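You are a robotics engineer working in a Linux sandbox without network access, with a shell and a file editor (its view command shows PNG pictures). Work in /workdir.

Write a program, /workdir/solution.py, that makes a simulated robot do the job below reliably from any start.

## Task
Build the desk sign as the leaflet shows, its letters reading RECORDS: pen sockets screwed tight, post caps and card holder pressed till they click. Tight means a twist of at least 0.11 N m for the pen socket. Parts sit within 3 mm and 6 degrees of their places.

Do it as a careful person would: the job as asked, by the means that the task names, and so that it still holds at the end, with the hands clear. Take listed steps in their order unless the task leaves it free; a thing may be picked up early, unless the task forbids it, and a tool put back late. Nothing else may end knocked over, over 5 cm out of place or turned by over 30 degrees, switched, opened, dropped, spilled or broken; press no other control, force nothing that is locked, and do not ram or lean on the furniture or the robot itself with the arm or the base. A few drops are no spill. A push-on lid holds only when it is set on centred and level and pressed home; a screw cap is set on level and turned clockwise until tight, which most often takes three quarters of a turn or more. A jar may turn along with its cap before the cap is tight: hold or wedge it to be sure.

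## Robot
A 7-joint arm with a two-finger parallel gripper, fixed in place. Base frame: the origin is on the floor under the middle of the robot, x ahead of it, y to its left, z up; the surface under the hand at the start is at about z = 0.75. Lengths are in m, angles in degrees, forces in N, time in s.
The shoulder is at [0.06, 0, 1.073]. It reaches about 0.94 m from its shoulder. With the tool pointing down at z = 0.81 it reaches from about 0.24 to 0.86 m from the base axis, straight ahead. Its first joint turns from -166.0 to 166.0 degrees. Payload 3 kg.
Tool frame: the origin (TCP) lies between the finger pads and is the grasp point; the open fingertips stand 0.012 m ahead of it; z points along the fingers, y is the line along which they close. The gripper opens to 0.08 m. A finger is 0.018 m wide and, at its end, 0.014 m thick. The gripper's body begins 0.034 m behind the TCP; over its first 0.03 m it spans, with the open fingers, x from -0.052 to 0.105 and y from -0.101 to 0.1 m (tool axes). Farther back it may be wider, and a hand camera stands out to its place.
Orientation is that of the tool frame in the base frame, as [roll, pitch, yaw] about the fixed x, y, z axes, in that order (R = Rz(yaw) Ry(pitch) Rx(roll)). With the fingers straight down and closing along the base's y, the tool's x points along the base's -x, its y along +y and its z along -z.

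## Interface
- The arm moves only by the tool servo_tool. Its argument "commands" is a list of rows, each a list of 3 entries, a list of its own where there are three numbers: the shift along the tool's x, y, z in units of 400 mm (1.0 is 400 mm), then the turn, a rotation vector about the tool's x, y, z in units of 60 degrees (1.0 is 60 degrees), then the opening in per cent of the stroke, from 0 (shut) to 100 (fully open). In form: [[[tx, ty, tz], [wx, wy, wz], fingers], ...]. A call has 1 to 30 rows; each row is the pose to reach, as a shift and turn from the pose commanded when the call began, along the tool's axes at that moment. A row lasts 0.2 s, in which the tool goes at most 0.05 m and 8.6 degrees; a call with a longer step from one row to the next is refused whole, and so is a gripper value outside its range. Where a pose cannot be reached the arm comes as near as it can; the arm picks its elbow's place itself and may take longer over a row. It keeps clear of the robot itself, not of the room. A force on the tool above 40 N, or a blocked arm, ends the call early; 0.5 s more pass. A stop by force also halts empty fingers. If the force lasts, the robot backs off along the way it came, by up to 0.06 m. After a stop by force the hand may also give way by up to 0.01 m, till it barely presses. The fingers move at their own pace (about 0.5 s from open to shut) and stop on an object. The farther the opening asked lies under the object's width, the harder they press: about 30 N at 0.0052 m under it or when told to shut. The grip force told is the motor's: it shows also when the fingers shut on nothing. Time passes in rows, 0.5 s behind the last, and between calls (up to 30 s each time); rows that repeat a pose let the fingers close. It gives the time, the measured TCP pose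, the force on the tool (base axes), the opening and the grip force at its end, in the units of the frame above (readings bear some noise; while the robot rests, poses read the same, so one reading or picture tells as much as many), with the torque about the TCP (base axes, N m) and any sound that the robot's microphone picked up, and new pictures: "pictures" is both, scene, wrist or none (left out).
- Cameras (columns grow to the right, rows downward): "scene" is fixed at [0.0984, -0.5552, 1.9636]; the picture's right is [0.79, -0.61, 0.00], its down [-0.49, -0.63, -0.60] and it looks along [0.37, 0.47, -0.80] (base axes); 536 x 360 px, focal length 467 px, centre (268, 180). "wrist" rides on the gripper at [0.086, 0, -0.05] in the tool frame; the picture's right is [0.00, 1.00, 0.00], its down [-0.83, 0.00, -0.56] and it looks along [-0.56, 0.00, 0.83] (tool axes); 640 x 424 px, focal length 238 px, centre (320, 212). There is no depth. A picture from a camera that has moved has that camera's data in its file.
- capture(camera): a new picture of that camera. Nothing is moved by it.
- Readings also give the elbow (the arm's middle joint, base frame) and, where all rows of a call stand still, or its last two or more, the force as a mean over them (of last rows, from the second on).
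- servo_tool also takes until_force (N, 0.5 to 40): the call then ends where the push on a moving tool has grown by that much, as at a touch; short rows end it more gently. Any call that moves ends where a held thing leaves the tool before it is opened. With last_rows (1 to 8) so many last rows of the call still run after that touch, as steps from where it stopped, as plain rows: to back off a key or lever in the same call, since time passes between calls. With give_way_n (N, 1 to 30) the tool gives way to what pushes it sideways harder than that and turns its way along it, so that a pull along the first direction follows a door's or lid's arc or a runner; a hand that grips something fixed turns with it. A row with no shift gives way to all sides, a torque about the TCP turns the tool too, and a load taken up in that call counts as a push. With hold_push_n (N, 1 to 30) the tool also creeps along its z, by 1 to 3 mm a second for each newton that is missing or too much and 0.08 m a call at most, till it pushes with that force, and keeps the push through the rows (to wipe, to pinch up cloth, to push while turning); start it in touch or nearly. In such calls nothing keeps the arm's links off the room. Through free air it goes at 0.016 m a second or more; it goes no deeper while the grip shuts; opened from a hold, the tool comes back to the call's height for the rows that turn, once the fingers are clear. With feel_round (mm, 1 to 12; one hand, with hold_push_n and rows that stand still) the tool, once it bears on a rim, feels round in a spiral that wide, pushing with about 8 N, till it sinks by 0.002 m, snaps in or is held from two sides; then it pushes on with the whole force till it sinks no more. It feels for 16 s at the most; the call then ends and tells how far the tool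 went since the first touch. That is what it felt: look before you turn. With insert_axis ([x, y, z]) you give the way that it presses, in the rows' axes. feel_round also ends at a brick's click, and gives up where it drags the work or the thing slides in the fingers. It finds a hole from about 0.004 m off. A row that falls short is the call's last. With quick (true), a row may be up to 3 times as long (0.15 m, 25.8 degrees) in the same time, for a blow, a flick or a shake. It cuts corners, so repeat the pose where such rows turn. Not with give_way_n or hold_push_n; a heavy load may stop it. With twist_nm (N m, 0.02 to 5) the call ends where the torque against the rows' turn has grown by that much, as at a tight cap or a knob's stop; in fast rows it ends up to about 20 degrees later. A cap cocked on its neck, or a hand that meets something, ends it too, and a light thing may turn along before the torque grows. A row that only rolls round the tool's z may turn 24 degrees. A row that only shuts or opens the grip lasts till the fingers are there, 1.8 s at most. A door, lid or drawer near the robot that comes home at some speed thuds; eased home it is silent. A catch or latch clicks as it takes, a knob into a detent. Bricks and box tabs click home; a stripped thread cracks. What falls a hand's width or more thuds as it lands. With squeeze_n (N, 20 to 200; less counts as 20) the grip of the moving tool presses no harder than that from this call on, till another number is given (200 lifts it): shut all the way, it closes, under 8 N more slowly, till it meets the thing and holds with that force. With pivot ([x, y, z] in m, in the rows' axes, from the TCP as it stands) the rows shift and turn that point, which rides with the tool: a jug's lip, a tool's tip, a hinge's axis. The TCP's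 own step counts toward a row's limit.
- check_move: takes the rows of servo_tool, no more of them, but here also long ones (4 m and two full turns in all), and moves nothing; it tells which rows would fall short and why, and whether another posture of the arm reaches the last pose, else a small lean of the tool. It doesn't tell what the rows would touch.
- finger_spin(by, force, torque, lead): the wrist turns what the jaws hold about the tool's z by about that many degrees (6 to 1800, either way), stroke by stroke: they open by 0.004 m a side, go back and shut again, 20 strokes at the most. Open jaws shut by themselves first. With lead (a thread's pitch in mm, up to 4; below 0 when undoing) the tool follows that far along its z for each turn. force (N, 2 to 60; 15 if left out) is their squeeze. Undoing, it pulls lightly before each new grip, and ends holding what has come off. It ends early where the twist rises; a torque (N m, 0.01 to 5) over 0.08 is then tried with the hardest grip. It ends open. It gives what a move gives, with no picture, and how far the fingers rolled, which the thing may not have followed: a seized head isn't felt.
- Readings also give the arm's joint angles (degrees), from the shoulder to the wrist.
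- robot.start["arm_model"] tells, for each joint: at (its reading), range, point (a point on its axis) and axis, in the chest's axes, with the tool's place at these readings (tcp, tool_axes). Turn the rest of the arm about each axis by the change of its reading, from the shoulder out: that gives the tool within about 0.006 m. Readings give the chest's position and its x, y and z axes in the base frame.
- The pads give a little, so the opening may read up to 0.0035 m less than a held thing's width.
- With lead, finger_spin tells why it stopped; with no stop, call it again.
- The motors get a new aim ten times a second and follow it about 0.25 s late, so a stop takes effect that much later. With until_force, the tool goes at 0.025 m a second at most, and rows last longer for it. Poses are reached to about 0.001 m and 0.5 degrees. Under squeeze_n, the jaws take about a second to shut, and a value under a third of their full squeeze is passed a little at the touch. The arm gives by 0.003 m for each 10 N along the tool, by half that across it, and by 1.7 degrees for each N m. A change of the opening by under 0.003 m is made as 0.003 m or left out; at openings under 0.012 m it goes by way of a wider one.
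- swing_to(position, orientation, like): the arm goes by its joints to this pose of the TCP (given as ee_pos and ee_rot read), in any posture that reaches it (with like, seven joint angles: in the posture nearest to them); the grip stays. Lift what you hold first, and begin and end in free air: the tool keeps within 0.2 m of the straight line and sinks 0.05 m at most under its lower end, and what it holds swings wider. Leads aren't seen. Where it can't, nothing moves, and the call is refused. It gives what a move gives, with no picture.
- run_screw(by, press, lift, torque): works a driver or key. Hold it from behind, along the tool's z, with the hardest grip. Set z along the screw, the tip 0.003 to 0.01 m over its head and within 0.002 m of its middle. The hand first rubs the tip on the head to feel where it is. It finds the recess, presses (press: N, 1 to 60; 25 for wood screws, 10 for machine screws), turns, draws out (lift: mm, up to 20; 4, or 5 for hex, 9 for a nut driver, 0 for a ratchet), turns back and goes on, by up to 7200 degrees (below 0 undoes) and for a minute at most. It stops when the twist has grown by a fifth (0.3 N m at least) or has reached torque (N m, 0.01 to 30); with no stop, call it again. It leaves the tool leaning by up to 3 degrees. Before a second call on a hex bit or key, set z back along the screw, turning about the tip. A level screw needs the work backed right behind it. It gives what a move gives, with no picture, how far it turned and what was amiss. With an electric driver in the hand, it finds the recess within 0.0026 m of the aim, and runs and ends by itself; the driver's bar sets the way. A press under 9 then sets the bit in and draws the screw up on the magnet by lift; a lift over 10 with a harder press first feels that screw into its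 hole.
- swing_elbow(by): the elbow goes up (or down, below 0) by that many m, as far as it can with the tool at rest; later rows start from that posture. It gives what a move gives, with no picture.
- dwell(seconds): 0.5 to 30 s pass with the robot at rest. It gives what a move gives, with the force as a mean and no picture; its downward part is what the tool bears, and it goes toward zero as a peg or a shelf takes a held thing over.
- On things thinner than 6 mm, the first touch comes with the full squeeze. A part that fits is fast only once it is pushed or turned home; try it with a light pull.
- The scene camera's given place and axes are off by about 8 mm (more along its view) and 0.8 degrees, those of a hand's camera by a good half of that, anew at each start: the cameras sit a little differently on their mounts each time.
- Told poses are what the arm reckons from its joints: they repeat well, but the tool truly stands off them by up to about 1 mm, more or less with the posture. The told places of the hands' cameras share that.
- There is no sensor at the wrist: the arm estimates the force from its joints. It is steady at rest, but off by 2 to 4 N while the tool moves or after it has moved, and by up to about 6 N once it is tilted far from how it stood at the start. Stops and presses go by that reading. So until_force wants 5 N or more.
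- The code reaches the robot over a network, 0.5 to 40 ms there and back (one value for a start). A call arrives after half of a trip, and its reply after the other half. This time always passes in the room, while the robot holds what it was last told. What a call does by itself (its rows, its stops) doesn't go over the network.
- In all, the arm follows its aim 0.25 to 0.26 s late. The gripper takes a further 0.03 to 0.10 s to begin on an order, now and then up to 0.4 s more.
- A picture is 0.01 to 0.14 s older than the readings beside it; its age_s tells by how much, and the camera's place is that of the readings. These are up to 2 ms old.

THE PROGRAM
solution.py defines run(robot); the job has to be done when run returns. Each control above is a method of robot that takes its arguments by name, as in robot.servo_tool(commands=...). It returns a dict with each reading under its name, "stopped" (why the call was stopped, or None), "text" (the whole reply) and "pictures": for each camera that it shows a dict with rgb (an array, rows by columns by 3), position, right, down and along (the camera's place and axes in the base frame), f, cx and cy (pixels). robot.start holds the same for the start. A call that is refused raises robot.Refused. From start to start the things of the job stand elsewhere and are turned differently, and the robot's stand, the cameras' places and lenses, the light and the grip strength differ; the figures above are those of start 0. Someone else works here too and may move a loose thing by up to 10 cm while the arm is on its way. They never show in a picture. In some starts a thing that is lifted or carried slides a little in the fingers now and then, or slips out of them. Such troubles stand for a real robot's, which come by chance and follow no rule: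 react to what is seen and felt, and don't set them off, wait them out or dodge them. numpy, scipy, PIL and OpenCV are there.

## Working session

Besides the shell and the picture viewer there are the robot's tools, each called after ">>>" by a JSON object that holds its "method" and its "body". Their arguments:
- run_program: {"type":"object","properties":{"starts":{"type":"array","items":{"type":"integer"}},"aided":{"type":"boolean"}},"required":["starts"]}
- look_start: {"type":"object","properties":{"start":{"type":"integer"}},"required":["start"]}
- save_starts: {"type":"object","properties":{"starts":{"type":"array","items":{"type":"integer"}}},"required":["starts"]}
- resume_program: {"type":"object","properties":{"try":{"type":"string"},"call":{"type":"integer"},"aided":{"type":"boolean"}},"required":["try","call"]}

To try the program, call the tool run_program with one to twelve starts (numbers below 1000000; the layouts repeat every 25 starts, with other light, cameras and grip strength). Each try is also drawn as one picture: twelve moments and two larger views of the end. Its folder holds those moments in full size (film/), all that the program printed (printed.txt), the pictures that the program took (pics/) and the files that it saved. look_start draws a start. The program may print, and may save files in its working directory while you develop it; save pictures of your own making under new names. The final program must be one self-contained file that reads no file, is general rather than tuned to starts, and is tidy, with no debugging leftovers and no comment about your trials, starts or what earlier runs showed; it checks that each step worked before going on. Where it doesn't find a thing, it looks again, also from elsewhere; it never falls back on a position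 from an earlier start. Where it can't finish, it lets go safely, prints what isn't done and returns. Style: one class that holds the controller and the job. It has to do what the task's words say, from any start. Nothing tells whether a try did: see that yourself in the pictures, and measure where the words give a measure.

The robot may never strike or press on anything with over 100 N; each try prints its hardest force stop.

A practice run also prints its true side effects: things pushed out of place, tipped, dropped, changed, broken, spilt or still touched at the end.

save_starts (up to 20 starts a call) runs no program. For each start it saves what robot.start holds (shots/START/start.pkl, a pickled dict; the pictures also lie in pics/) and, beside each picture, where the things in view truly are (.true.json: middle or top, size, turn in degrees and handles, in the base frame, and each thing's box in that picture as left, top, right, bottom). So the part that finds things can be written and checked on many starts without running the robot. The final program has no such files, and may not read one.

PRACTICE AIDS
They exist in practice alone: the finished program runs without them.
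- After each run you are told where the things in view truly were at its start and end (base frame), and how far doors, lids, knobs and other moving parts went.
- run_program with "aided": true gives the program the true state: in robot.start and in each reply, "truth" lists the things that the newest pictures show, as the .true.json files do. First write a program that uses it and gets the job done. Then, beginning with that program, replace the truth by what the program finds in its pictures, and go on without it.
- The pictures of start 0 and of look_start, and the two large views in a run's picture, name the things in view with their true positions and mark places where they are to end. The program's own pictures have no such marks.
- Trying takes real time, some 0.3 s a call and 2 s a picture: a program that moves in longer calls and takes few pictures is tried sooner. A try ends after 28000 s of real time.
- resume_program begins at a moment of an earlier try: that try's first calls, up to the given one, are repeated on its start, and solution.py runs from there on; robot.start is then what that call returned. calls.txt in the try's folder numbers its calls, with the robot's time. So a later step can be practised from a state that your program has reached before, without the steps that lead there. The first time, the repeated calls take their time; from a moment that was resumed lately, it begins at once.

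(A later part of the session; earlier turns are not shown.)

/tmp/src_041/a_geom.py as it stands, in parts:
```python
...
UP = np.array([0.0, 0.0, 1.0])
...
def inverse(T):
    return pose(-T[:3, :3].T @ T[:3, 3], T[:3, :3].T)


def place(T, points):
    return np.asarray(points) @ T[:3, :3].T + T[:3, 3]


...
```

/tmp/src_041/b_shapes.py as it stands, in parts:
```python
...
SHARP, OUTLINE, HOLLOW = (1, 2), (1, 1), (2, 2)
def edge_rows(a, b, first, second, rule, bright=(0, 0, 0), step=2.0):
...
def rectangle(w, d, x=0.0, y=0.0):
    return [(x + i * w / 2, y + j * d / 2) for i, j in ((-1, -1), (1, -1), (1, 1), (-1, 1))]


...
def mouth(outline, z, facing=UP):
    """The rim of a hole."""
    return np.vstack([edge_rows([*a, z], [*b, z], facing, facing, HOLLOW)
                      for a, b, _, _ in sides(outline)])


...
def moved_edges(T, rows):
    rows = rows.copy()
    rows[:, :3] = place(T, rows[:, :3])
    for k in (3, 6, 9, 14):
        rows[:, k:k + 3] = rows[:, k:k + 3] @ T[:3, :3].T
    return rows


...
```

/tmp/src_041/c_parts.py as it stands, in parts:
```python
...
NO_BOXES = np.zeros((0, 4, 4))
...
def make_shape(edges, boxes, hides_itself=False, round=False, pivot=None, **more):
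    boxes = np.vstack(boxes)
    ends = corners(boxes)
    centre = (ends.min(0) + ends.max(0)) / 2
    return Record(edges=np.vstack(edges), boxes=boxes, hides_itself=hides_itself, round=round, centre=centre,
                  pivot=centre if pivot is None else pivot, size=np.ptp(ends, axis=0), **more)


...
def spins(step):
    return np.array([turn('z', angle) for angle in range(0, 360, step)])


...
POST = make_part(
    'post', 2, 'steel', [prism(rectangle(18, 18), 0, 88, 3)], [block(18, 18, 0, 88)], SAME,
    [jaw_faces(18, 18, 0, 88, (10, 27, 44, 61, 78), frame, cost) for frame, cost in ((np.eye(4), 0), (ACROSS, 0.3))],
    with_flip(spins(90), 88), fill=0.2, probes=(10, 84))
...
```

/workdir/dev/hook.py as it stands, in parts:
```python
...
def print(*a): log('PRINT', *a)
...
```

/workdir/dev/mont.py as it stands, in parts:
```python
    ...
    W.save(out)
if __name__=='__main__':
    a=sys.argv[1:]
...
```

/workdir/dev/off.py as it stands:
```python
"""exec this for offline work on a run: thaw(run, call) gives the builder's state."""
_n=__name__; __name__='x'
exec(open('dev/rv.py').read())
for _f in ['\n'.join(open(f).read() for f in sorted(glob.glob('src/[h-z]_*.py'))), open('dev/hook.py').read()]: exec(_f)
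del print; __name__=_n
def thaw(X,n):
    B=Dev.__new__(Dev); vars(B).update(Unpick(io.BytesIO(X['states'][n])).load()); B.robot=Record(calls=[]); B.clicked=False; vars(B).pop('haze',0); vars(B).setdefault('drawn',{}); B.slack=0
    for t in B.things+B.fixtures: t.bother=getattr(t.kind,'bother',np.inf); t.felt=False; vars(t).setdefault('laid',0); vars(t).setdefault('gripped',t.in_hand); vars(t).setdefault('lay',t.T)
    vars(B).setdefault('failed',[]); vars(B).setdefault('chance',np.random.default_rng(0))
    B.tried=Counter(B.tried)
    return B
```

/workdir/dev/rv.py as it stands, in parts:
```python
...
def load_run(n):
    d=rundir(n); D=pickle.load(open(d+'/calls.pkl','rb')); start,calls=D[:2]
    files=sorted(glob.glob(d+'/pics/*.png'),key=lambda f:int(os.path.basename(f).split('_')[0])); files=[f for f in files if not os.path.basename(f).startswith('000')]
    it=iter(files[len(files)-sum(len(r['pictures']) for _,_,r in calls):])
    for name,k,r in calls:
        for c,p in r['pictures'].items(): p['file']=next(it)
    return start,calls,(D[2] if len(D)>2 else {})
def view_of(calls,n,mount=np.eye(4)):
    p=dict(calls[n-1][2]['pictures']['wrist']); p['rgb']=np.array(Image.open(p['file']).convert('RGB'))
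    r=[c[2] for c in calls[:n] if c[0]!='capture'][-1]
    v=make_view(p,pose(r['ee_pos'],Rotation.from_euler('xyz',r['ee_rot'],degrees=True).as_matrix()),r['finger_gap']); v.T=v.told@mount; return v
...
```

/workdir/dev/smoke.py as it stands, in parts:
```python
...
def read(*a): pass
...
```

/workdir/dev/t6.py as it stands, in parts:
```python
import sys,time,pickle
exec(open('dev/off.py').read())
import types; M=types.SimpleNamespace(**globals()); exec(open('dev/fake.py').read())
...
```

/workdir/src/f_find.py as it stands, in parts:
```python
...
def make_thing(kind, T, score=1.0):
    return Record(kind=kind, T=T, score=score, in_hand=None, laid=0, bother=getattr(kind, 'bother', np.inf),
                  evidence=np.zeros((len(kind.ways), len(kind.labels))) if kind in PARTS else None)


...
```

```bash
cd /workdir && n=$(grep -n "DROP post$" runs/043_start156/log.txt | head -1 | cut -d: -f1); sed -n "$((n-3)),$((n+45))p" runs/043_start156/log.txt | grep -v "^     #" | cut -c1-175; echo; n=$(grep -n "DROP post$" runs/043_start159/log.txt | tail -1 | cut -d: -f1); sed -n "$((n-3)),$((n+45))p" runs/043_start159/log.txt | grep -v "^     #" | cut -c1-175
```

```text
   refit #206 post 0.69 (-363.4 64.2 8.0 | 0.0 0.0 -2.6) [0.7 0.7 0.0 | 0.0 0.0 -1.9] [ 5.1 -0. ]
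  LAY #210 post 5 120 (-363.0 64.0 69.6 | 0.3 -0.1 -2.1)
  FORGET #211 post (-363.0 64.0 69.6 | 0.3 -0.1 -2.1)
PRINT DROP post
STEP #213 3 post  
   follow #220 plinth 0.00 [0.0 0.0 0.0 | 0.0 0.0 0.0]
   follow #220 tray 0.55 [0.0 0.4 -0.0 | 0.0 -0.0 -0.0]
   follow #220 tray 0.00 [0.0 0.0 0.0 | 0.0 0.0 0.0]
  FOUND #220 post 0.72 (-366.8 52.9 21.5 | 89.8 -1.4 -113.2)
  SEEK #220 post 1 -> 0
  SLIDE #220 post (-366.8 52.9 21.5 | -81.7 -88.5 58.5) by [ 12. -99.  -0.] tool (-407.2 70.2 43.0 | -180.0 0.0 -90.0) cost 15.1
   refit #224 post 0.80 (-366.2 53.0 21.5 | -81.7 -88.5 58.6) [0.5 0.1 -0.0 | 0.0 -0.0 0.1] [3.8 0. ]
   refit #231 post 0.85 (-356.3 -29.6 21.5 | -81.7 -88.5 67.4) [-4.2 10.2 0.0 | 0.0 -0.0 8.9] [4.1 0. ]
STEP #231 3 post  
  TAKE #231 post   (-356.3 -29.6 21.5 | -81.7 -88.5 67.4) tool (-415.4 -14.4 29.7 | 178.6 0.2 -14.3) open 24 cost 11.1 aside cpu 75
   refit #234 post 0.83 (-356.2 -29.8 21.5 | -81.7 -88.5 67.6) [0.1 -0.3 0.0 | 0.0 0.0 0.2] [4.1 0. ]
   refit #237 post 0.82 (-356.6 -29.6 21.5 | -81.7 -88.5 67.6) [-0.5 0.1 0.0 | 0.0 0.0 0.0] [4.7 0. ]
   hold #243 0.91 [-0.1 0.0 -0.3 | 0.3 -0.2 0.0]
   refit #248 post 0.86 (-361.3 -241.7 9.0 | 107.6 -90.0 -137.7) [0.6 -0.4 -0.0 | -0.0 -0.0 -0.0] [5.8 0. ]
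STEP #248 3 post  
  TAKE #248 post   (-361.3 -241.7 9.0 | 107.6 -90.0 -137.7) tool (-404.6 -216.7 19.4 | 180.0 30.0 149.9) open 24 cost 6.9 aside cpu 75
   refit #252 post 0.82 (-361.6 -241.5 9.0 | 38.2 -90.0 -68.2) [-0.4 0.2 0.0 | 0.0 0.0 0.1] [5.6 0.6]
   refit #255 post 0.30 (-361.6 -241.5 9.0 | 38.2 -90.0 -68.2) [0.0 0.0 0.0 | 0.0 0.0 0.0] [5.6 0.6]
   hold #260 0.79 [0.3 -0.2 1.2 | 0.2 1.0 0.1]
   refit #265 post 0.90 (-400.1 -221.1 -0.0 | -0.0 0.0 -105.0) [-0.2 -1.5 -0.0 | 0.0 -0.0 0.0] [5.7 1.5]
STEP #265 3 post  
  TAKE #265 post   (-400.1 -221.1 -0.0 | -0.0 0.0 -105.0) tool (-400.1 -221.1 61.0 | -180.0 -0.0 75.0) open 24 cost 0.1 home cpu 76
   refit #268 post 0.91 (-399.9 -220.6 -0.0 | -0.0 -0.0 -104.5) [0.3 0.5 0.0 | -0.0 0.0 0.5] [5.8 2.3]
   refit #271 post 0.80 (-400.5 -220.3 -0.0 | -0.0 -0.0 -109.8) [-0.6 0.3 0.0 | -0.0 0.0 -5.2] [5.8 2.3]
  OVER #274
   hold #278 0.73 [-0.2 0.0 -0.7 | 0.1 -1.5 -0.0]
   follow #278 plinth 0.57 [0.3 0.1 0.0 | -0.0 0.0 0.0]
   seat [0.1 0.1 -0.0 | -0.0 -0.0 0.0]
   inserted #281 [0.7 -0.4 0.6 | -0.0 -0.1 0.0]
   follow #284 plinth 0.59 [0.1 -0.4 0.0 | -0.0 0.0 0.1]

  LAY #399 post 84 192 (-201.1 -107.1 107.9 | 0.0 0.1 3.7)
  FORGET #400 post (-201.1 -107.1 107.9 | 0.0 0.1 3.7)
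PRINT DROP post
STEP #402 3 post  
   follow #411 plinth 0.77 [0.1 -0.2 0.0 | -0.0 0.0 0.4]
   follow #411 tray 0.79 [0.4 -0.2 -0.0 | 0.0 -0.0 0.0]
   follow #411 tray 0.00 [0.0 0.0 0.0 | 0.0 0.0 0.0]
  FOUND #411 post 0.80 (-136.6 -216.2 9.0 | 90.0 0.0 -144.7)
  SEEK #411 post 1 -> 0
   refit #415 post 0.95 (-187.4 -144.2 9.0 | -22.4 -90.0 147.8) [0.1 0.2 0.0 | -0.0 -0.0 0.0] [0.5 0. ]
  TAKE #415 post   (-187.4 -144.2 9.0 | -22.4 -90.0 147.8) tool (-163.7 -177.6 20.6 | -180.0 -15.0 -54.6) open 24 cost 11.1 aside cpu 103
   refit #419 post 0.89 (-187.4 -144.5 9.0 | -15.6 -90.0 141.0) [0.0 -0.3 0.0 | -0.0 -0.0 0.0] [1.4 0.2]
   refit #422 post 0.90 (-187.4 -145.0 9.0 | -12.0 -90.0 137.4) [-0.0 -0.5 0.0 | -0.0 -0.0 -0.0] [1.1 0.6]
   hold #428 0.77 [0.1 0.2 -0.0 | -0.1 0.4 -0.0]
   refit #433 post 0.84 (-388.7 -177.4 9.0 | 7.1 -90.0 68.2) [0.1 0.3 0.0 | -0.0 0.0 0.2] [2.4 1.1]
STEP #433 3 post  
  TAKE #433 post   (-388.7 -177.4 9.0 | 7.1 -90.0 68.2) tool (-402.0 -228.2 17.5 | -180.0 -45.0 75.3) open 24 cost 7.8 aside cpu 104
   refit #437 post 0.96 (-388.6 -176.8 9.0 | 176.0 -90.0 -100.6) [0.2 0.6 -0.0 | 0.0 -0.0 0.1] [3.1 1.1]
   refit #440 post 0.98 (-388.6 -177.2 9.0 | 176.6 -90.0 -101.2) [0.0 -0.4 -0.0 | 0.0 -0.0 0.0] [3.3 1.1]
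   hold #447 0.91 [0.1 0.0 0.2 | -0.2 -1.5 0.3]
   refit #452 post 0.88 (-400.8 -219.6 0.0 | 0.0 0.0 135.0) [-0.5 0.7 0.0 | -0.0 0.0 -0.1] [5.1 1.1]
STEP #452 3 post  
  TAKE #452 post   (-400.8 -219.6 0.0 | 0.0 0.0 135.0) tool (-400.8 -219.6 61.0 | -180.0 0.0 135.0) open 24 cost 0.1 home cpu 104
   refit #455 post 0.92 (-401.4 -219.6 -0.0 | 0.0 -0.0 135.3) [-0.5 -0.0 -0.0 | 0.0 0.0 0.2] [4.5 1.4]
   refit #458 post 0.89 (-401.7 -220.1 -0.0 | 0.0 0.0 131.8) [-0.3 -0.5 -0.0 | -0.0 0.0 -3.4] [5.1 1.4]
  OVER #462
   hold #468 0.91 [-0.3 0.1 -0.9 | -0.1 1.0 0.0]
   follow #468 plinth 0.57 [-0.4 0.3 -0.0 | 0.0 -0.0 -0.1]
   seat [1.0 0.5 0.0 | 0.0 -0.0 -0.0]
   inserted #471 [-0.5 -0.3 1.0 | 0.1 0.3 -0.0]
   follow #475 plinth 0.65 [-0.1 -0.0 -0.0 | -0.0 -0.0 0.0]
   refit #475 post 0.90 (90.8 57.2 8.0 | 0.0 -0.0 179.7) [-0.3 0.0 -0.0 | -0.0 -0.0 -0.2] [6.2 2. ]
   misfit 0.10
STEP #475 4 name plate  
  TAKE #475 name plate   (-325.2 114.6 8.0 | 0.0 0.0 -0.0) tool (-304.2 114.5 42.0 | -180.0 0.0 -0.0) open 11 cost 0.3 home cpu 105
   refit #479 name plate 0.89 (-325.4 114.5 8.0 | 0.0 0.0 -0.0) [-0.3 -0.0 -0.0 | 0.0 -0.0 -0.0] [ 0.5 -0.3]
```

```bash
cd /workdir && python - <<'EOF'
import subprocess
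from PIL import Image
import numpy as np
ims=[]
for run,ns in (('043_start156','224 237 243 248 252 265 268 284'),('043_start159','415 419 433 437 447 452 455 475')):
    subprocess.run(f'python dev/rv.py {run} half=55 dots=0 size=320 {ns}',shell=True); ims.append(np.array(Image.open('v/a.png')))
Image.fromarray(np.vstack(ims)).save('v/a.png')
EOF
```

```text
(no output)
```

View /workdir/v/a.png

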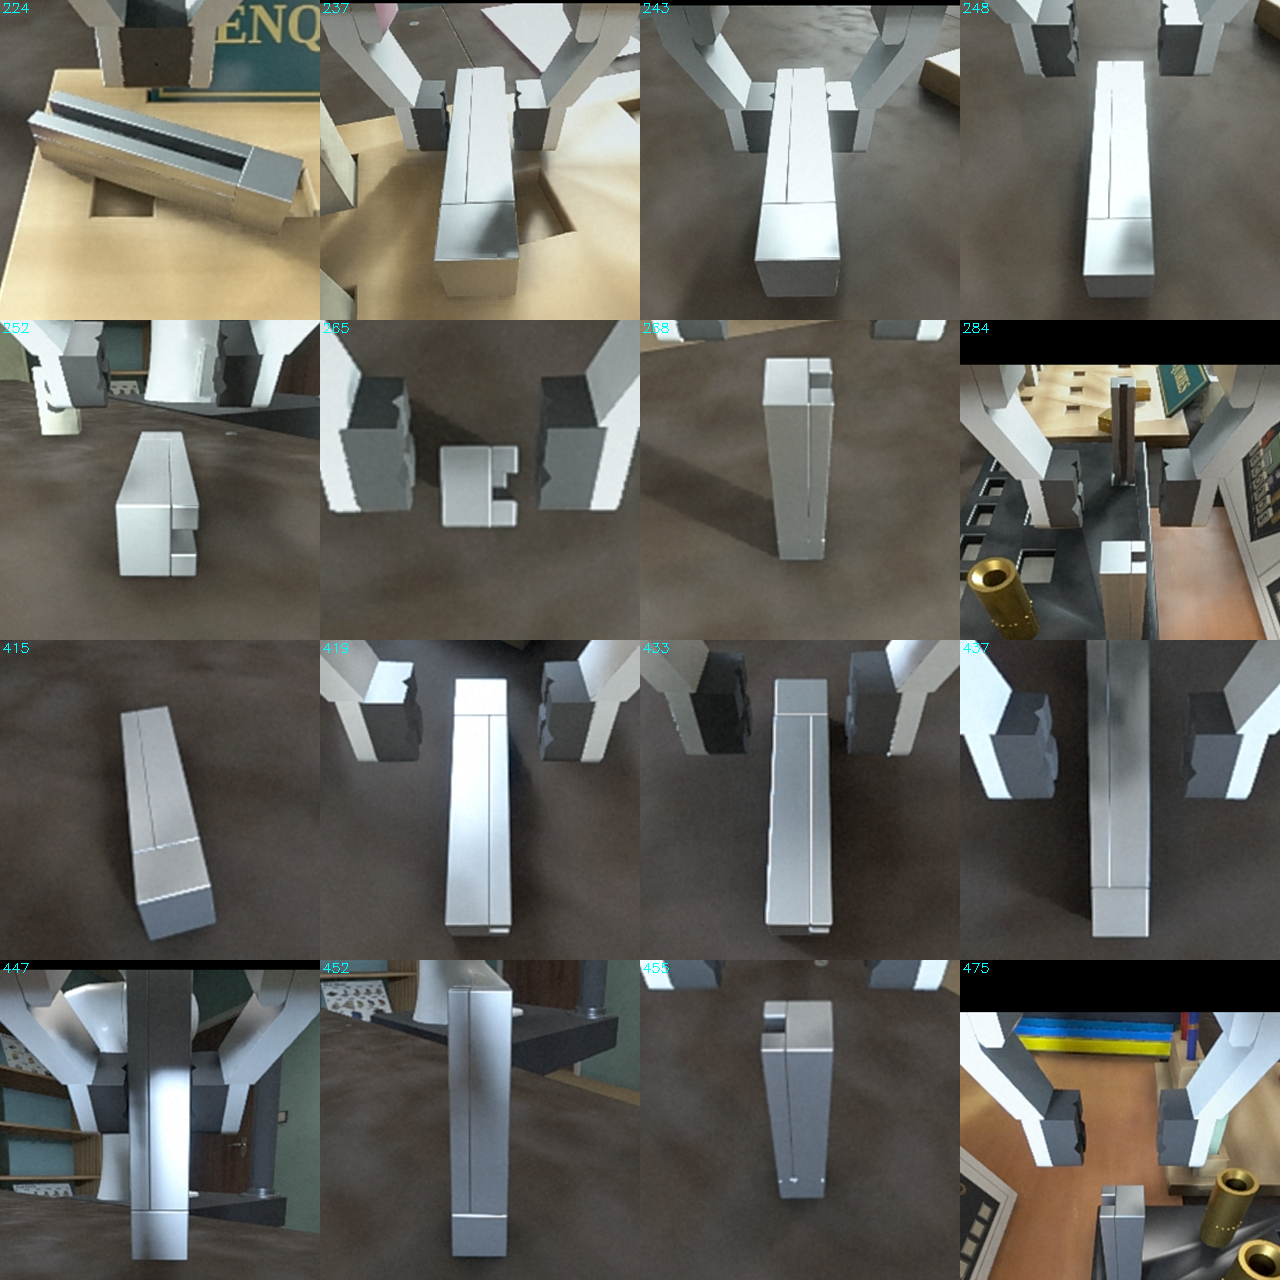

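```bash
cd /workdir && grep -n "def edge_rows" -A22 src/b_shapes.py; grep -n "def mouth" -A8 src/b_shapes.py; cat > /tmp/q1.py <<'EOF'
exec(open('dev/off.py').read())
old=POST.tells
def line(a,b,n):
    n=np.array(n,float); return edge_rows(a,b,n,n,HOLLOW)
def mk(marks): return [make_shape([r],[POST.boxes]) for r in marks]
cross=[moved_edges(T,line([9,-9,16],[9,9,16],[1,0,0])) for T in spins(90)]
groove=[line([9,y,16],[9,y,88],[1,0,0]) for y in (-3,3)]
seam=[line([3,9*s,16],[3,9*s,88],[0,s,0]) for s in (-1,1)]
top=[line([3,-9,88],[3,9,88],UP),np.vstack([line([3,y,88],[9,y,88],UP) for y in (-3,3)])]
top2=[line([3,-9,88],[3,9,88],UP),*[line([3,y,88],[9,y,88],UP) for y in (-3,3)]]
variants={'old':old,'new':mk(cross+groove+seam+top),'new2':mk(cross+groove+seam+[mouth(rectangle(6,6,6),88),top[0]])}
if __name__=='__main__':
  import collections
  res=collections.defaultdict(list)
  for run in sorted(os.listdir('runs')):
    if not run.startswith('041'): continue
    start,calls,X=load_run(run)
    for n,name,T in X['trace']:
        if name!='post' or calls[n-1][0]!='capture': continue
        v=view_of(calls,n,X['mount'])
        seated=abs(T[2,3]-.758)<.001 and abs(place(inverse(X['plinth']),T[:3,3])[0])<.12
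        for k,t in variants.items():
            POST.tells=t; th=make_thing(POST,T); read(th,v,NO_BOXES); e=th.evidence[:,0]
            res[k,seated].append(e[0]-e[1:].max())
  for k,v in res.items(): print(k,len(v),np.percentile(v,[0,5,25,50,75,100]).round(2))
  for run,ns in (('043_start156',[224,234,237,243,248,252,260,265,268,271,278,284]),('043_start159',[415,419,422,428,433,437,440,447,452,455,458,468,475])):
    start,calls,X=load_run(run); print(run)
    for n in ns:
        T=next(t[2] for t in X['trace'] if t[0]==n and t[1]=='post'); v=view_of(calls,n,X['mount']); out=[]
        for k,t in variants.items():
            POST.tells=t; th=make_thing(POST,T); read(th,v,NO_BOXES); out.append(' '.join('%4.1f'%x for x in th.evidence[:,0]))
        print(n,' | '.join(out))
EOF
OMP_NUM_THREADS=1 python /tmp/q1.py
```

```text
10:def edge_rows(a, b, first, second, rule, bright=(0, 0, 0), step=2.0):
11-    a, b = np.array(a, float), np.array(b, float)
12-    length = norm(b - a)
13-    step = step if length < 4.5 else min(step, length / 10)
14-    count = max(1, int((length - 1.0) / step))
15-    share = 0.5 + (np.arange(count) - (count - 1) / 2) * step / length
16-    rest = np.r_[(b - a) / length, first, second, rule, bright]
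17-    return np.c_[(a + share[:, None] * (b - a)) * MM, np.tile(rest, (count, 1))]
18-
19-
20-def sides(outline):
21-    """For an anticlockwise outline: each side's ends, its normal and that of the side before."""
22-    outline = np.array(outline, float)
23-    run = unit(np.roll(outline, -1, 0) - outline)
24-    out = np.c_[run[:, 1], -run[:, 0], np.zeros(len(run))]
25-    return zip(outline, np.roll(outline, -1, 0), out, np.roll(out, 1, 0))
26-
27-
28-def rectangle(w, d, x=0.0, y=0.0):
29-    return [(x + i * w / 2, y + j * d / 2) for i, j in ((-1, -1), (1, -1), (1, 1), (-1, 1))]
30-
31-
32-def circle(d, x=0.0, y=0.0):
51:def mouth(outline, z, facing=UP):
52-    """The rim of a hole."""
53-    return np.vstack([edge_rows([*a, z], [*b, z], facing, facing, HOLLOW)
54-                      for a, b, _, _ in sides(outline)])
55-
56-
57-def recess(outline, floor, rim):
58-    """The border of a recess's pale floor, as it shows from steeply enough above."""
59-    rows = []
('old', np.False_) 88 [-1.11 -0.93  0.78  1.41  1.75  2.37]
('new', np.False_) 88 [-1.8  -0.49  0.49  1.17  2.35  3.08]
('new2', np.False_) 88 [-1.28 -0.52  0.5   0.97  1.7   2.82]
('old', np.True_) 82 [-1.17 -0.74  0.09  0.54  1.01  1.5 ]
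('new', np.True_) 82 [-1.75 -1.12  0.56  1.45  1.91  2.7 ]
('new2', np.True_) 82 [-1.75 -1.17  0.14  1.13  1.54  2.13]
043_start156
224  1.8  0.0  0.0 -0.4 -0.1  0.0  0.0 -0.6 |  2.8  1.2  0.0  1.6  0.1 -0.8 -1.5 -0.5 |  2.8  1.2  0.0  1.6  0.1 -0.8 -1.5 -0.5
234 -0.0  0.0  0.0  0.0 -1.4 -0.1 -0.2 -0.2 | -0.2 -0.6  0.2  0.5 -2.7 -2.4 -1.3 -1.6 | -0.2 -0.6  0.2  0.5 -2.4 -2.1 -1.1 -1.4
237  0.6  0.0  0.0  0.0 -1.2 -0.3 -0.6 -0.4 |  0.4 -0.0  0.7  1.2 -2.8 -2.9 -2.1 -1.9 |  0.4 -0.0  0.7  1.2 -2.3 -2.5 -2.0 -1.6
243  0.9  0.0  0.0  0.0 -1.2 -0.5 -0.3 -0.3 |  0.7  0.3  1.1  1.4 -2.7 -2.9 -2.2 -2.0 |  0.7  0.3  1.1  1.4 -2.2 -2.6 -1.8 -1.5
248  0.2  0.0  0.0  0.0 -1.3 -0.3 -0.2 -0.2 | -0.1 -0.2  0.5  0.6 -2.6 -2.5 -1.6 -1.6 | -0.1 -0.2  0.5  0.6 -2.1 -2.3 -1.4 -1.4
252 -0.1 -0.3  0.0  0.7 -0.6  0.0  0.0  0.0 | -0.5 -1.6 -0.2  1.6 -0.7 -0.7 -0.6 -0.6 | -0.3 -1.3 -0.0  1.2 -0.7 -0.7 -0.6 -0.6
260 -0.1 -0.3 -0.3  0.5  0.0  0.0  0.0  0.0 | -0.7 -1.5 -0.6  1.2  0.0  0.0  0.0  0.0 | -0.5 -1.0 -0.4  0.9  0.0  0.0  0.0  0.0
265  0.3 -0.1  0.1  0.4  0.0  0.0  0.0  0.0 | -0.1 -1.2 -0.3  1.7  0.0  0.0  0.0  0.0 |  0.2 -0.9 -0.2  1.6  0.0  0.0  0.0  0.0
268  0.0 -0.2 -0.4  0.8  0.0  0.0 -1.1  0.0 | -0.5 -2.4 -0.7  1.6 -0.8 -1.3 -1.4 -0.9 | -0.4 -2.0 -0.6  1.4 -0.8 -1.3 -1.4 -0.9
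271  0.0 -0.1  0.8 -0.0  0.0  0.0 -1.0  0.0 |  0.9 -0.0  0.5  1.7 -0.8 -1.6 -1.2 -0.4 |  0.9  0.0  0.7  1.6 -0.8 -1.6 -1.2 -0.4
278  0.0  0.0  0.5  0.0  0.0  0.0 -1.3  0.0 |  0.7  0.0 -0.0  0.7 -0.8 -1.5 -1.8 -1.1 |  0.7  0.0  0.1  0.7 -0.8 -1.5 -1.8 -1.1
284  0.1 -0.3 -0.1  0.8  0.0  0.0 -1.1  0.0 | -0.1 -1.7 -0.8  1.7 -0.8 -1.2 -1.5 -1.1 |  0.0 -1.2 -0.7  1.4 -0.8 -1.2 -1.5 -1.1
043_start159
415  0.3  0.0  0.0  0.0 -1.2 -0.3 -0.4 -0.3 | -0.0 -0.3  0.5  0.8 -2.7 -2.8 -2.0 -2.0 | -0.0 -0.3  0.5  0.8 -2.3 -2.3 -1.6 -1.5
419  0.9 -0.0 -0.0  0.2 -0.9  0.0  0.0  0.0 |  0.7  0.1  1.0  1.8 -1.2 -1.4 -0.6 -0.4 |  0.8  0.1  1.1  1.8 -1.2 -1.4 -0.6 -0.4
422 -0.3 -0.2 -0.1  0.4 -1.1  0.0  0.0  0.0 | -0.8 -1.5 -0.3  1.1 -1.3 -1.6 -0.8 -0.5 | -0.5 -1.3 -0.1  1.0 -1.3 -1.6 -0.8 -0.5
428  0.5 -0.4 -0.2  0.3 -0.6  0.0  0.0  0.0 |  0.0 -1.1  0.1  2.0 -0.6 -1.4 -0.6  0.1 |  0.4 -1.0  0.3  1.9 -0.6 -1.4 -0.6  0.1
433  0.8 -0.1 -0.0  0.1 -0.7  0.0  0.0  0.0 |  0.9 -0.4  0.5  1.8 -0.7 -1.5 -0.8  0.0 |  1.0 -0.4  0.6  1.8 -0.7 -1.5 -0.8  0.0
437  0.7  0.0  0.0  0.0 -0.9  0.0  0.0  0.0 |  0.6  0.1  0.8  1.3 -1.0 -1.4 -0.7 -0.4 |  0.6  0.1  0.8  1.3 -1.0 -1.4 -0.7 -0.4
440  0.2  0.0  0.0  0.0 -0.9  0.0  0.0  0.0 |  0.1 -0.3  0.3  0.8 -1.2 -1.5 -0.7 -0.4 |  0.1 -0.3  0.3  0.8 -1.2 -1.5 -0.7 -0.4
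447  0.6  0.0  0.0  0.0 -1.0  0.0  0.0  0.0 |  0.4  0.2  0.9  1.1 -1.2 -1.4 -0.8 -0.6 |  0.4  0.2  0.9  1.1 -1.2 -1.4 -0.8 -0.6
452  1.1 -0.0  0.0 -0.0 -1.0  0.0  0.0  0.0 |  1.1  0.7  1.2  1.5 -1.3 -1.4 -0.8 -0.7 |  1.1  0.7  1.2  1.5 -1.3 -1.4 -0.8 -0.7
455 -0.6 -0.1 -0.2  0.3 -1.1  0.0  0.0  0.0 | -1.1 -2.1 -1.0  0.6 -1.3 -1.3 -0.8 -0.8 | -0.9 -1.8 -0.8  0.4 -1.3 -1.3 -0.8 -0.8
458  0.6  0.0  0.0  0.0 -1.1  0.0  0.0  0.0 |  0.3 -0.1  0.7  1.1 -1.4 -1.6 -0.8 -0.6 |  0.4 -0.1  0.7  1.1 -1.4 -1.6 -0.8 -0.6
468  1.0  0.0  0.0  0.0 -1.1  0.0  0.0  0.0 |  0.9  0.4  1.1  1.7 -1.4 -1.5 -0.8 -0.6 |  0.9  0.4  1.1  1.7 -1.4 -1.5 -0.8 -0.6
475  0.0 -0.1 -0.0  0.7 -1.0  0.0  0.0  0.0 | -0.3 -1.2  0.1  1.9 -1.3 -1.2 -0.8 -0.8 | -0.0 -1.0  0.1  1.7 -1.3 -1.2 -0.8 -0.8
```

```bash
cd /workdir && wc -l src/*.py && cat src/g_read.py
```

```text
    94 src/a_geom.py
   151 src/b_shapes.py
   127 src/c_parts.py
   218 src/d_vision.py
   132 src/e_arm.py
   207 src/f_find.py
   145 src/g_read.py
   232 src/g_take.py
   246 src/h_motion.py
   244 src/i_look.py
   734 src/j_job.py
  2530 total

# ---------------------------------------------------------------- reading the parts
# A part's outline leaves open which way round it is. Its print and its holes tell that.

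WORD = 'RECORDS'
DOT = 0.5       # mm between the points at which a printed face is looked up


def inks(drawing, cell):
    """The patches of ink that a drawing shows side by side, its cells so many mm wide."""
    patches = zip(*(line.split() for line in drawing.strip().splitlines()))
    patches = [np.float32([['.:+#'.index(c) for c in row] for row in patch]) for patch in patches]
    return [cv2.resize(patch, None, fx=cell / DOT, fy=cell / DOT) for patch in patches]


LETTER.labels = 'RECODS'
LETTER.prints = [(at(0, -7.9, 26) @ turn('x', 90), inks("""
    .#####+:...... ..:++++++#+... ......:+++:... .....:++:..... .++++++::..... .....::+:.....
    .#######+..... ..:########... ....:#######:. ...:######:... :########+.... ....+#####:...
    .###::###:.... ..:##++++++... ...+####+###+. ..+###++###:.. :###++#####... ...+######+...
    .##+...##+.... ..:##:........ ..+##+....:++. ..##+....##+.. :##.....+##+.. ...##+..:++...
    .##+...##+.... ..+##......... .:##+......... .+#+......##:. :##......+##.. ...##:........
    .##+..:##+.... ..+##:........ .+#+.......... .##:......+#+. :##.......##:. ...###:.......
    .###+####..... ..+###++++:... .##+.......... .##.......:#+. :##.......+#+. ...:###+......
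    .#######:..... ..:#######+... .##:.......... :##.......:#+. :##.......+#+. ....+####:....
    .###+###+..... ..+###++++:... .##:.......... .##.......:#+. :##.......+#+. .....:####....
    .##+..###:.... ..+##:........ .##+.......... .##:......+#+. :##.......##:. .......+##+...
    .##+..:###.... ..:##......... .+##.......... .+#+......##:. :##......:##.. ........+##...
    .##+...:##+... ..:##:........ ..###......:+. .:##:....+##.. :##.....:##+.. ..:#....+##...
    .##+....+##:.. ..+##+::::+... ..:###+:::+##. ..+###++###:.. :##+:++####... ..:##:::##+...
    .##+.....###.. ..+########:.. ...:########+. ...+######:... :########+.... ..:#######:...
    .++:.....:++:. ..:########... ....:++###+:.. ....:+#++:.... :######+:..... ...:+####:....
    .............. .............. .............. .............. .............. ..............
    """, 1.6)), (at(0, 0, 44), inks("""
    ..:::+:... ...:::::.. ....:::... ...:++:... ..:::::... ...::::...
    .:######:. ..+#####:. ..:####+.. ..+####+.. .+#####+.. ..+####+..
    .:######+. ..+#####:. ..######+. .:######:. .+######:. .:######:.
    .:##:.+##. ..+##+::.. .:##+:###. .+##.:##+. .+##..##+. .:##::##+.
    .:##..:##. ..+##..... .:##..+##. .+#+..+#+. .+#+..##+. .+##..:+:.
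    .:##..+##. ..+##..... .:##..+##. .+#+..+#+. .+#+..+#+. .:##:.....
    .:##+:##+. ..+##:.... .:##..:+:. .+#+..+#+. .+#+..+#+. ..###:....
    .:######:. ..+####+.. .:##...... .+#+..+#+. .+#+..+#+. ..:###:...
    .:######.. ..+#####.. .:##...... .+#+..+#+. .+#+..+#+. ...:###:..
    .:##+:##+. ..+##++:.. .:##...... .+#+..+#+. .+#+..+#+. ....:###..
    .:##..+#+. ..+##..... .:##..:#+. .+#+..+#+. .+#+..+#+. .....:##+.
    .:##..+#+. ..+#+..... .:##..+##. .+#+..+#+. .+#+..+#+. .:#+..##+.
    .:##..+#+. ..+#+..... .:##..+##. .+##..##+. .+#+..+#+. .+##..+#+.
    .:##..+#+. ..+##:.... .:##+:###. .+##::##+. .+##..##+. .:##::##+.
    .:##:.+##. ..+#####:. ..######+. .:######:. .+######:. .:######:.
    .:##:.+##. ..+#####:. ..:#####.. ..:####:.. .+#####+.. ..+####+..
    ..++..:+:. ...++++:.. ....:+:... ....::.... .:++++:... ....:::...
    """, 0.75))]
for label in 'OS':      # on top, these two are the same either way round
    ink = LETTER.prints[1][1][LETTER.labels.index(label)]
    ink[:] = (ink + ink[::-1, ::-1]) / 2
PACK.prints = [(side @ at(0, -6, 40) @ turn('x', 90), inks("""
    ....................................
    .+#++:#.#...+#++:...++++.+:.:#:+#++.
    .+:..:#.#...++.....++..+:+:.:#..#...
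    .+#++:#.#...+###:..++..+++:.:#..#...
    .#+:::#.#...++.....++..#:++.:+..#...
    .#:..:#.###++##++...+##+.:#+#:..#...
    ..........:...::.....:.....:........
    """, 2.0)) for side in spins(180)]
PLATE.prints = [(side @ at(0, -2.5, 30.5) @ turn('x', 90), [-gold for gold in inks("""
    ..............................................................
    .:+++++::++:.:+:.:++++:.:++:.:++:++::+++::..:++::+++::..:++:..
    .:##::::.+#+..+..#+..+#:.+#:..+:.+#..+#.:#+..+#..##..::.#:.::.
    .:++..:..++#+.+.:#:..:#+.+#:..+..+#..+#..##..##..##..:.:#+....
    ..+#++:..+:+#:+.+#:...#+.+#...+..+#..+#::#+..##..##:+:..+##+..
    ..++:::..+.:##+.+#:...#+.+#...+..+#..+#+#+...+#..##:::...:+#+.
    ..++...:.+..:##.:#:..:#+.+#:..+..+#..+#.+#:..##..##...:::..+#.
    .:+#:::+.+:..:#..+#::++..:#+:++..+#..+#:.##:.##..##:::+:+::++.
    .::::::::+:...:...::##:...::+:..:::::+::.:++:::::++::::.:++:..
    ....................:##:......................................
    ......................:.......................................
    """, 2.0)]) for side in spins(180)]

GROOVED = np.array([1.0, 0.0, 0.0])
for kind, marks in (
        (SOCKET, [mouth(circle(17), 48), mouth(circle(5), 0, -UP)]),
        (CAP, [mouth(rectangle(19, 19), 0, -UP)]), (POT, [mouth(circle(30.2), 34)]),
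        (POST, [mouth(rectangle(6, 6, 6), 88), edge_rows([9, -9, 16], [9, 9, 16], GROOVED, GROOVED, HOLLOW),
                np.vstack([edge_rows([9, y, 16], [9, y, 88], GROOVED, GROOVED, HOLLOW) for y in (-3, 3)])])):
    kind.tells = [make_shape([rows], [kind.boxes]) for rows in marks]


def sharpened(image, blur):
    return cv2.GaussianBlur(image, (0, 0), blur) - cv2.GaussianBlur(image, (0, 0), 2.0 / DOT)


def print_evidence(view, frame, patches, blockers):
    """For each patch of ink, how much a face in the picture speaks for it or against it."""
    sight = view.T[:3, 3] - frame[:3, 3]
    pixel, facing = norm(sight) / view.f / MM, unit(sight) @ frame[:3, 2]
    rows, columns = np.array(patches[0].shape) + 4
    x, y = np.meshgrid(np.arange(columns) - columns / 2 + 0.5, rows / 2 - 0.5 - np.arange(rows))
    X = place(frame, np.dstack([x, y, 0 * x]) * DOT * MM)
    if facing < 0.2 or in_sight(view, X[2::5, 2::5].reshape(-1, 3), blockers).mean() < 0.9:
        return np.zeros(len(patches))
    seen = sample(view.rgb, project(view, X)).mean(2).astype(np.float32)
    seen = sharpened(-seen / (np.percentile(seen, 80) + 1), 0.5)
    blur = min(0.5 * pixel / np.sqrt(facing), 1.5) / DOT
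    agreed = [cv2.matchTemplate(seen, sharpened(np.pad(patch, 2), blur)[2:-2, 2:-2], cv2.TM_CCOEFF_NORMED).max()
              for patch in patches]
    agreed = np.maximum(agreed, 0) ** 2 * seen.var() / (seen.var() + 0.015 ** 2)
    return min(facing / pixel ** 2, 1) * (-np.log(1.02 - agreed) - 0.4)


def hole_evidence(view, tells, T, blockers):
    """How much the picture speaks for the rims of a part's holes, or against them."""
    edges = edges_in_view(tells, T, view, blockers)
    if len(edges.X) < 8:
        return 0.0
    sight = view.T[:3, 3] - edges.X.mean(0)
    pixel, facing = norm(sight) / view.f / MM, unit(sight) @ T[:3, :3] @ tells.edges[0, 6:9]
    offset, clear = seek_edges(view, edges, 2)
    return 2 * edges.share * min(facing / pixel, 1) ** 2 * (np.mean(clear / (1 + (offset / 1.5) ** 2)) - 0.4)


def read(thing, view, blockers):
    """Adds what a picture says for each way round that a thing may be, and for each of its labels."""
    kind, more = thing.kind, np.zeros((len(thing.kind.ways), len(thing.kind.labels)))
    for row, T in zip(more, thing.T @ kind.ways):
        for frame, patches in kind.prints:
            row += print_evidence(view, T @ frame, patches, blockers)
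        for tells in kind.tells:
            row += hole_evidence(view, tells, T, blockers)
    thing.evidence = thing.evidence + more


def reads_as(label, T, views, blockers):
    """Whether the pictures leave it open that a letter block at this pose has that letter on its front."""
    frame, patches = LETTER.prints[0]
    evidence = sum((print_evidence(view, T @ frame, patches, blockers) for view in views), np.zeros(len(patches)))
    return evidence[LETTER.labels.index(label)] >= max(evidence.max() - 0.5, 0)


def turn_right_way(thing, label=' '):
    """Gives a thing the pose that its evidence favours; tells how sure that is and whether it changed."""
    ways, column = thing.kind.ways, thing.evidence[:, thing.kind.labels.index(label)]
    best, lead = column.argmax(), np.diff(np.sort(np.r_[-9, column]))[-1]
    alike = np.einsum('aij,btij->abt', (ways[best] @ ways)[:, :3, :3], (ways[:, None] @ thing.kind.twins)[..., :3, :3])
    thing.T, thing.evidence = thing.T @ ways[best], thing.evidence[alike.max(2).argmax(1)]
    return lead, best != 0
```

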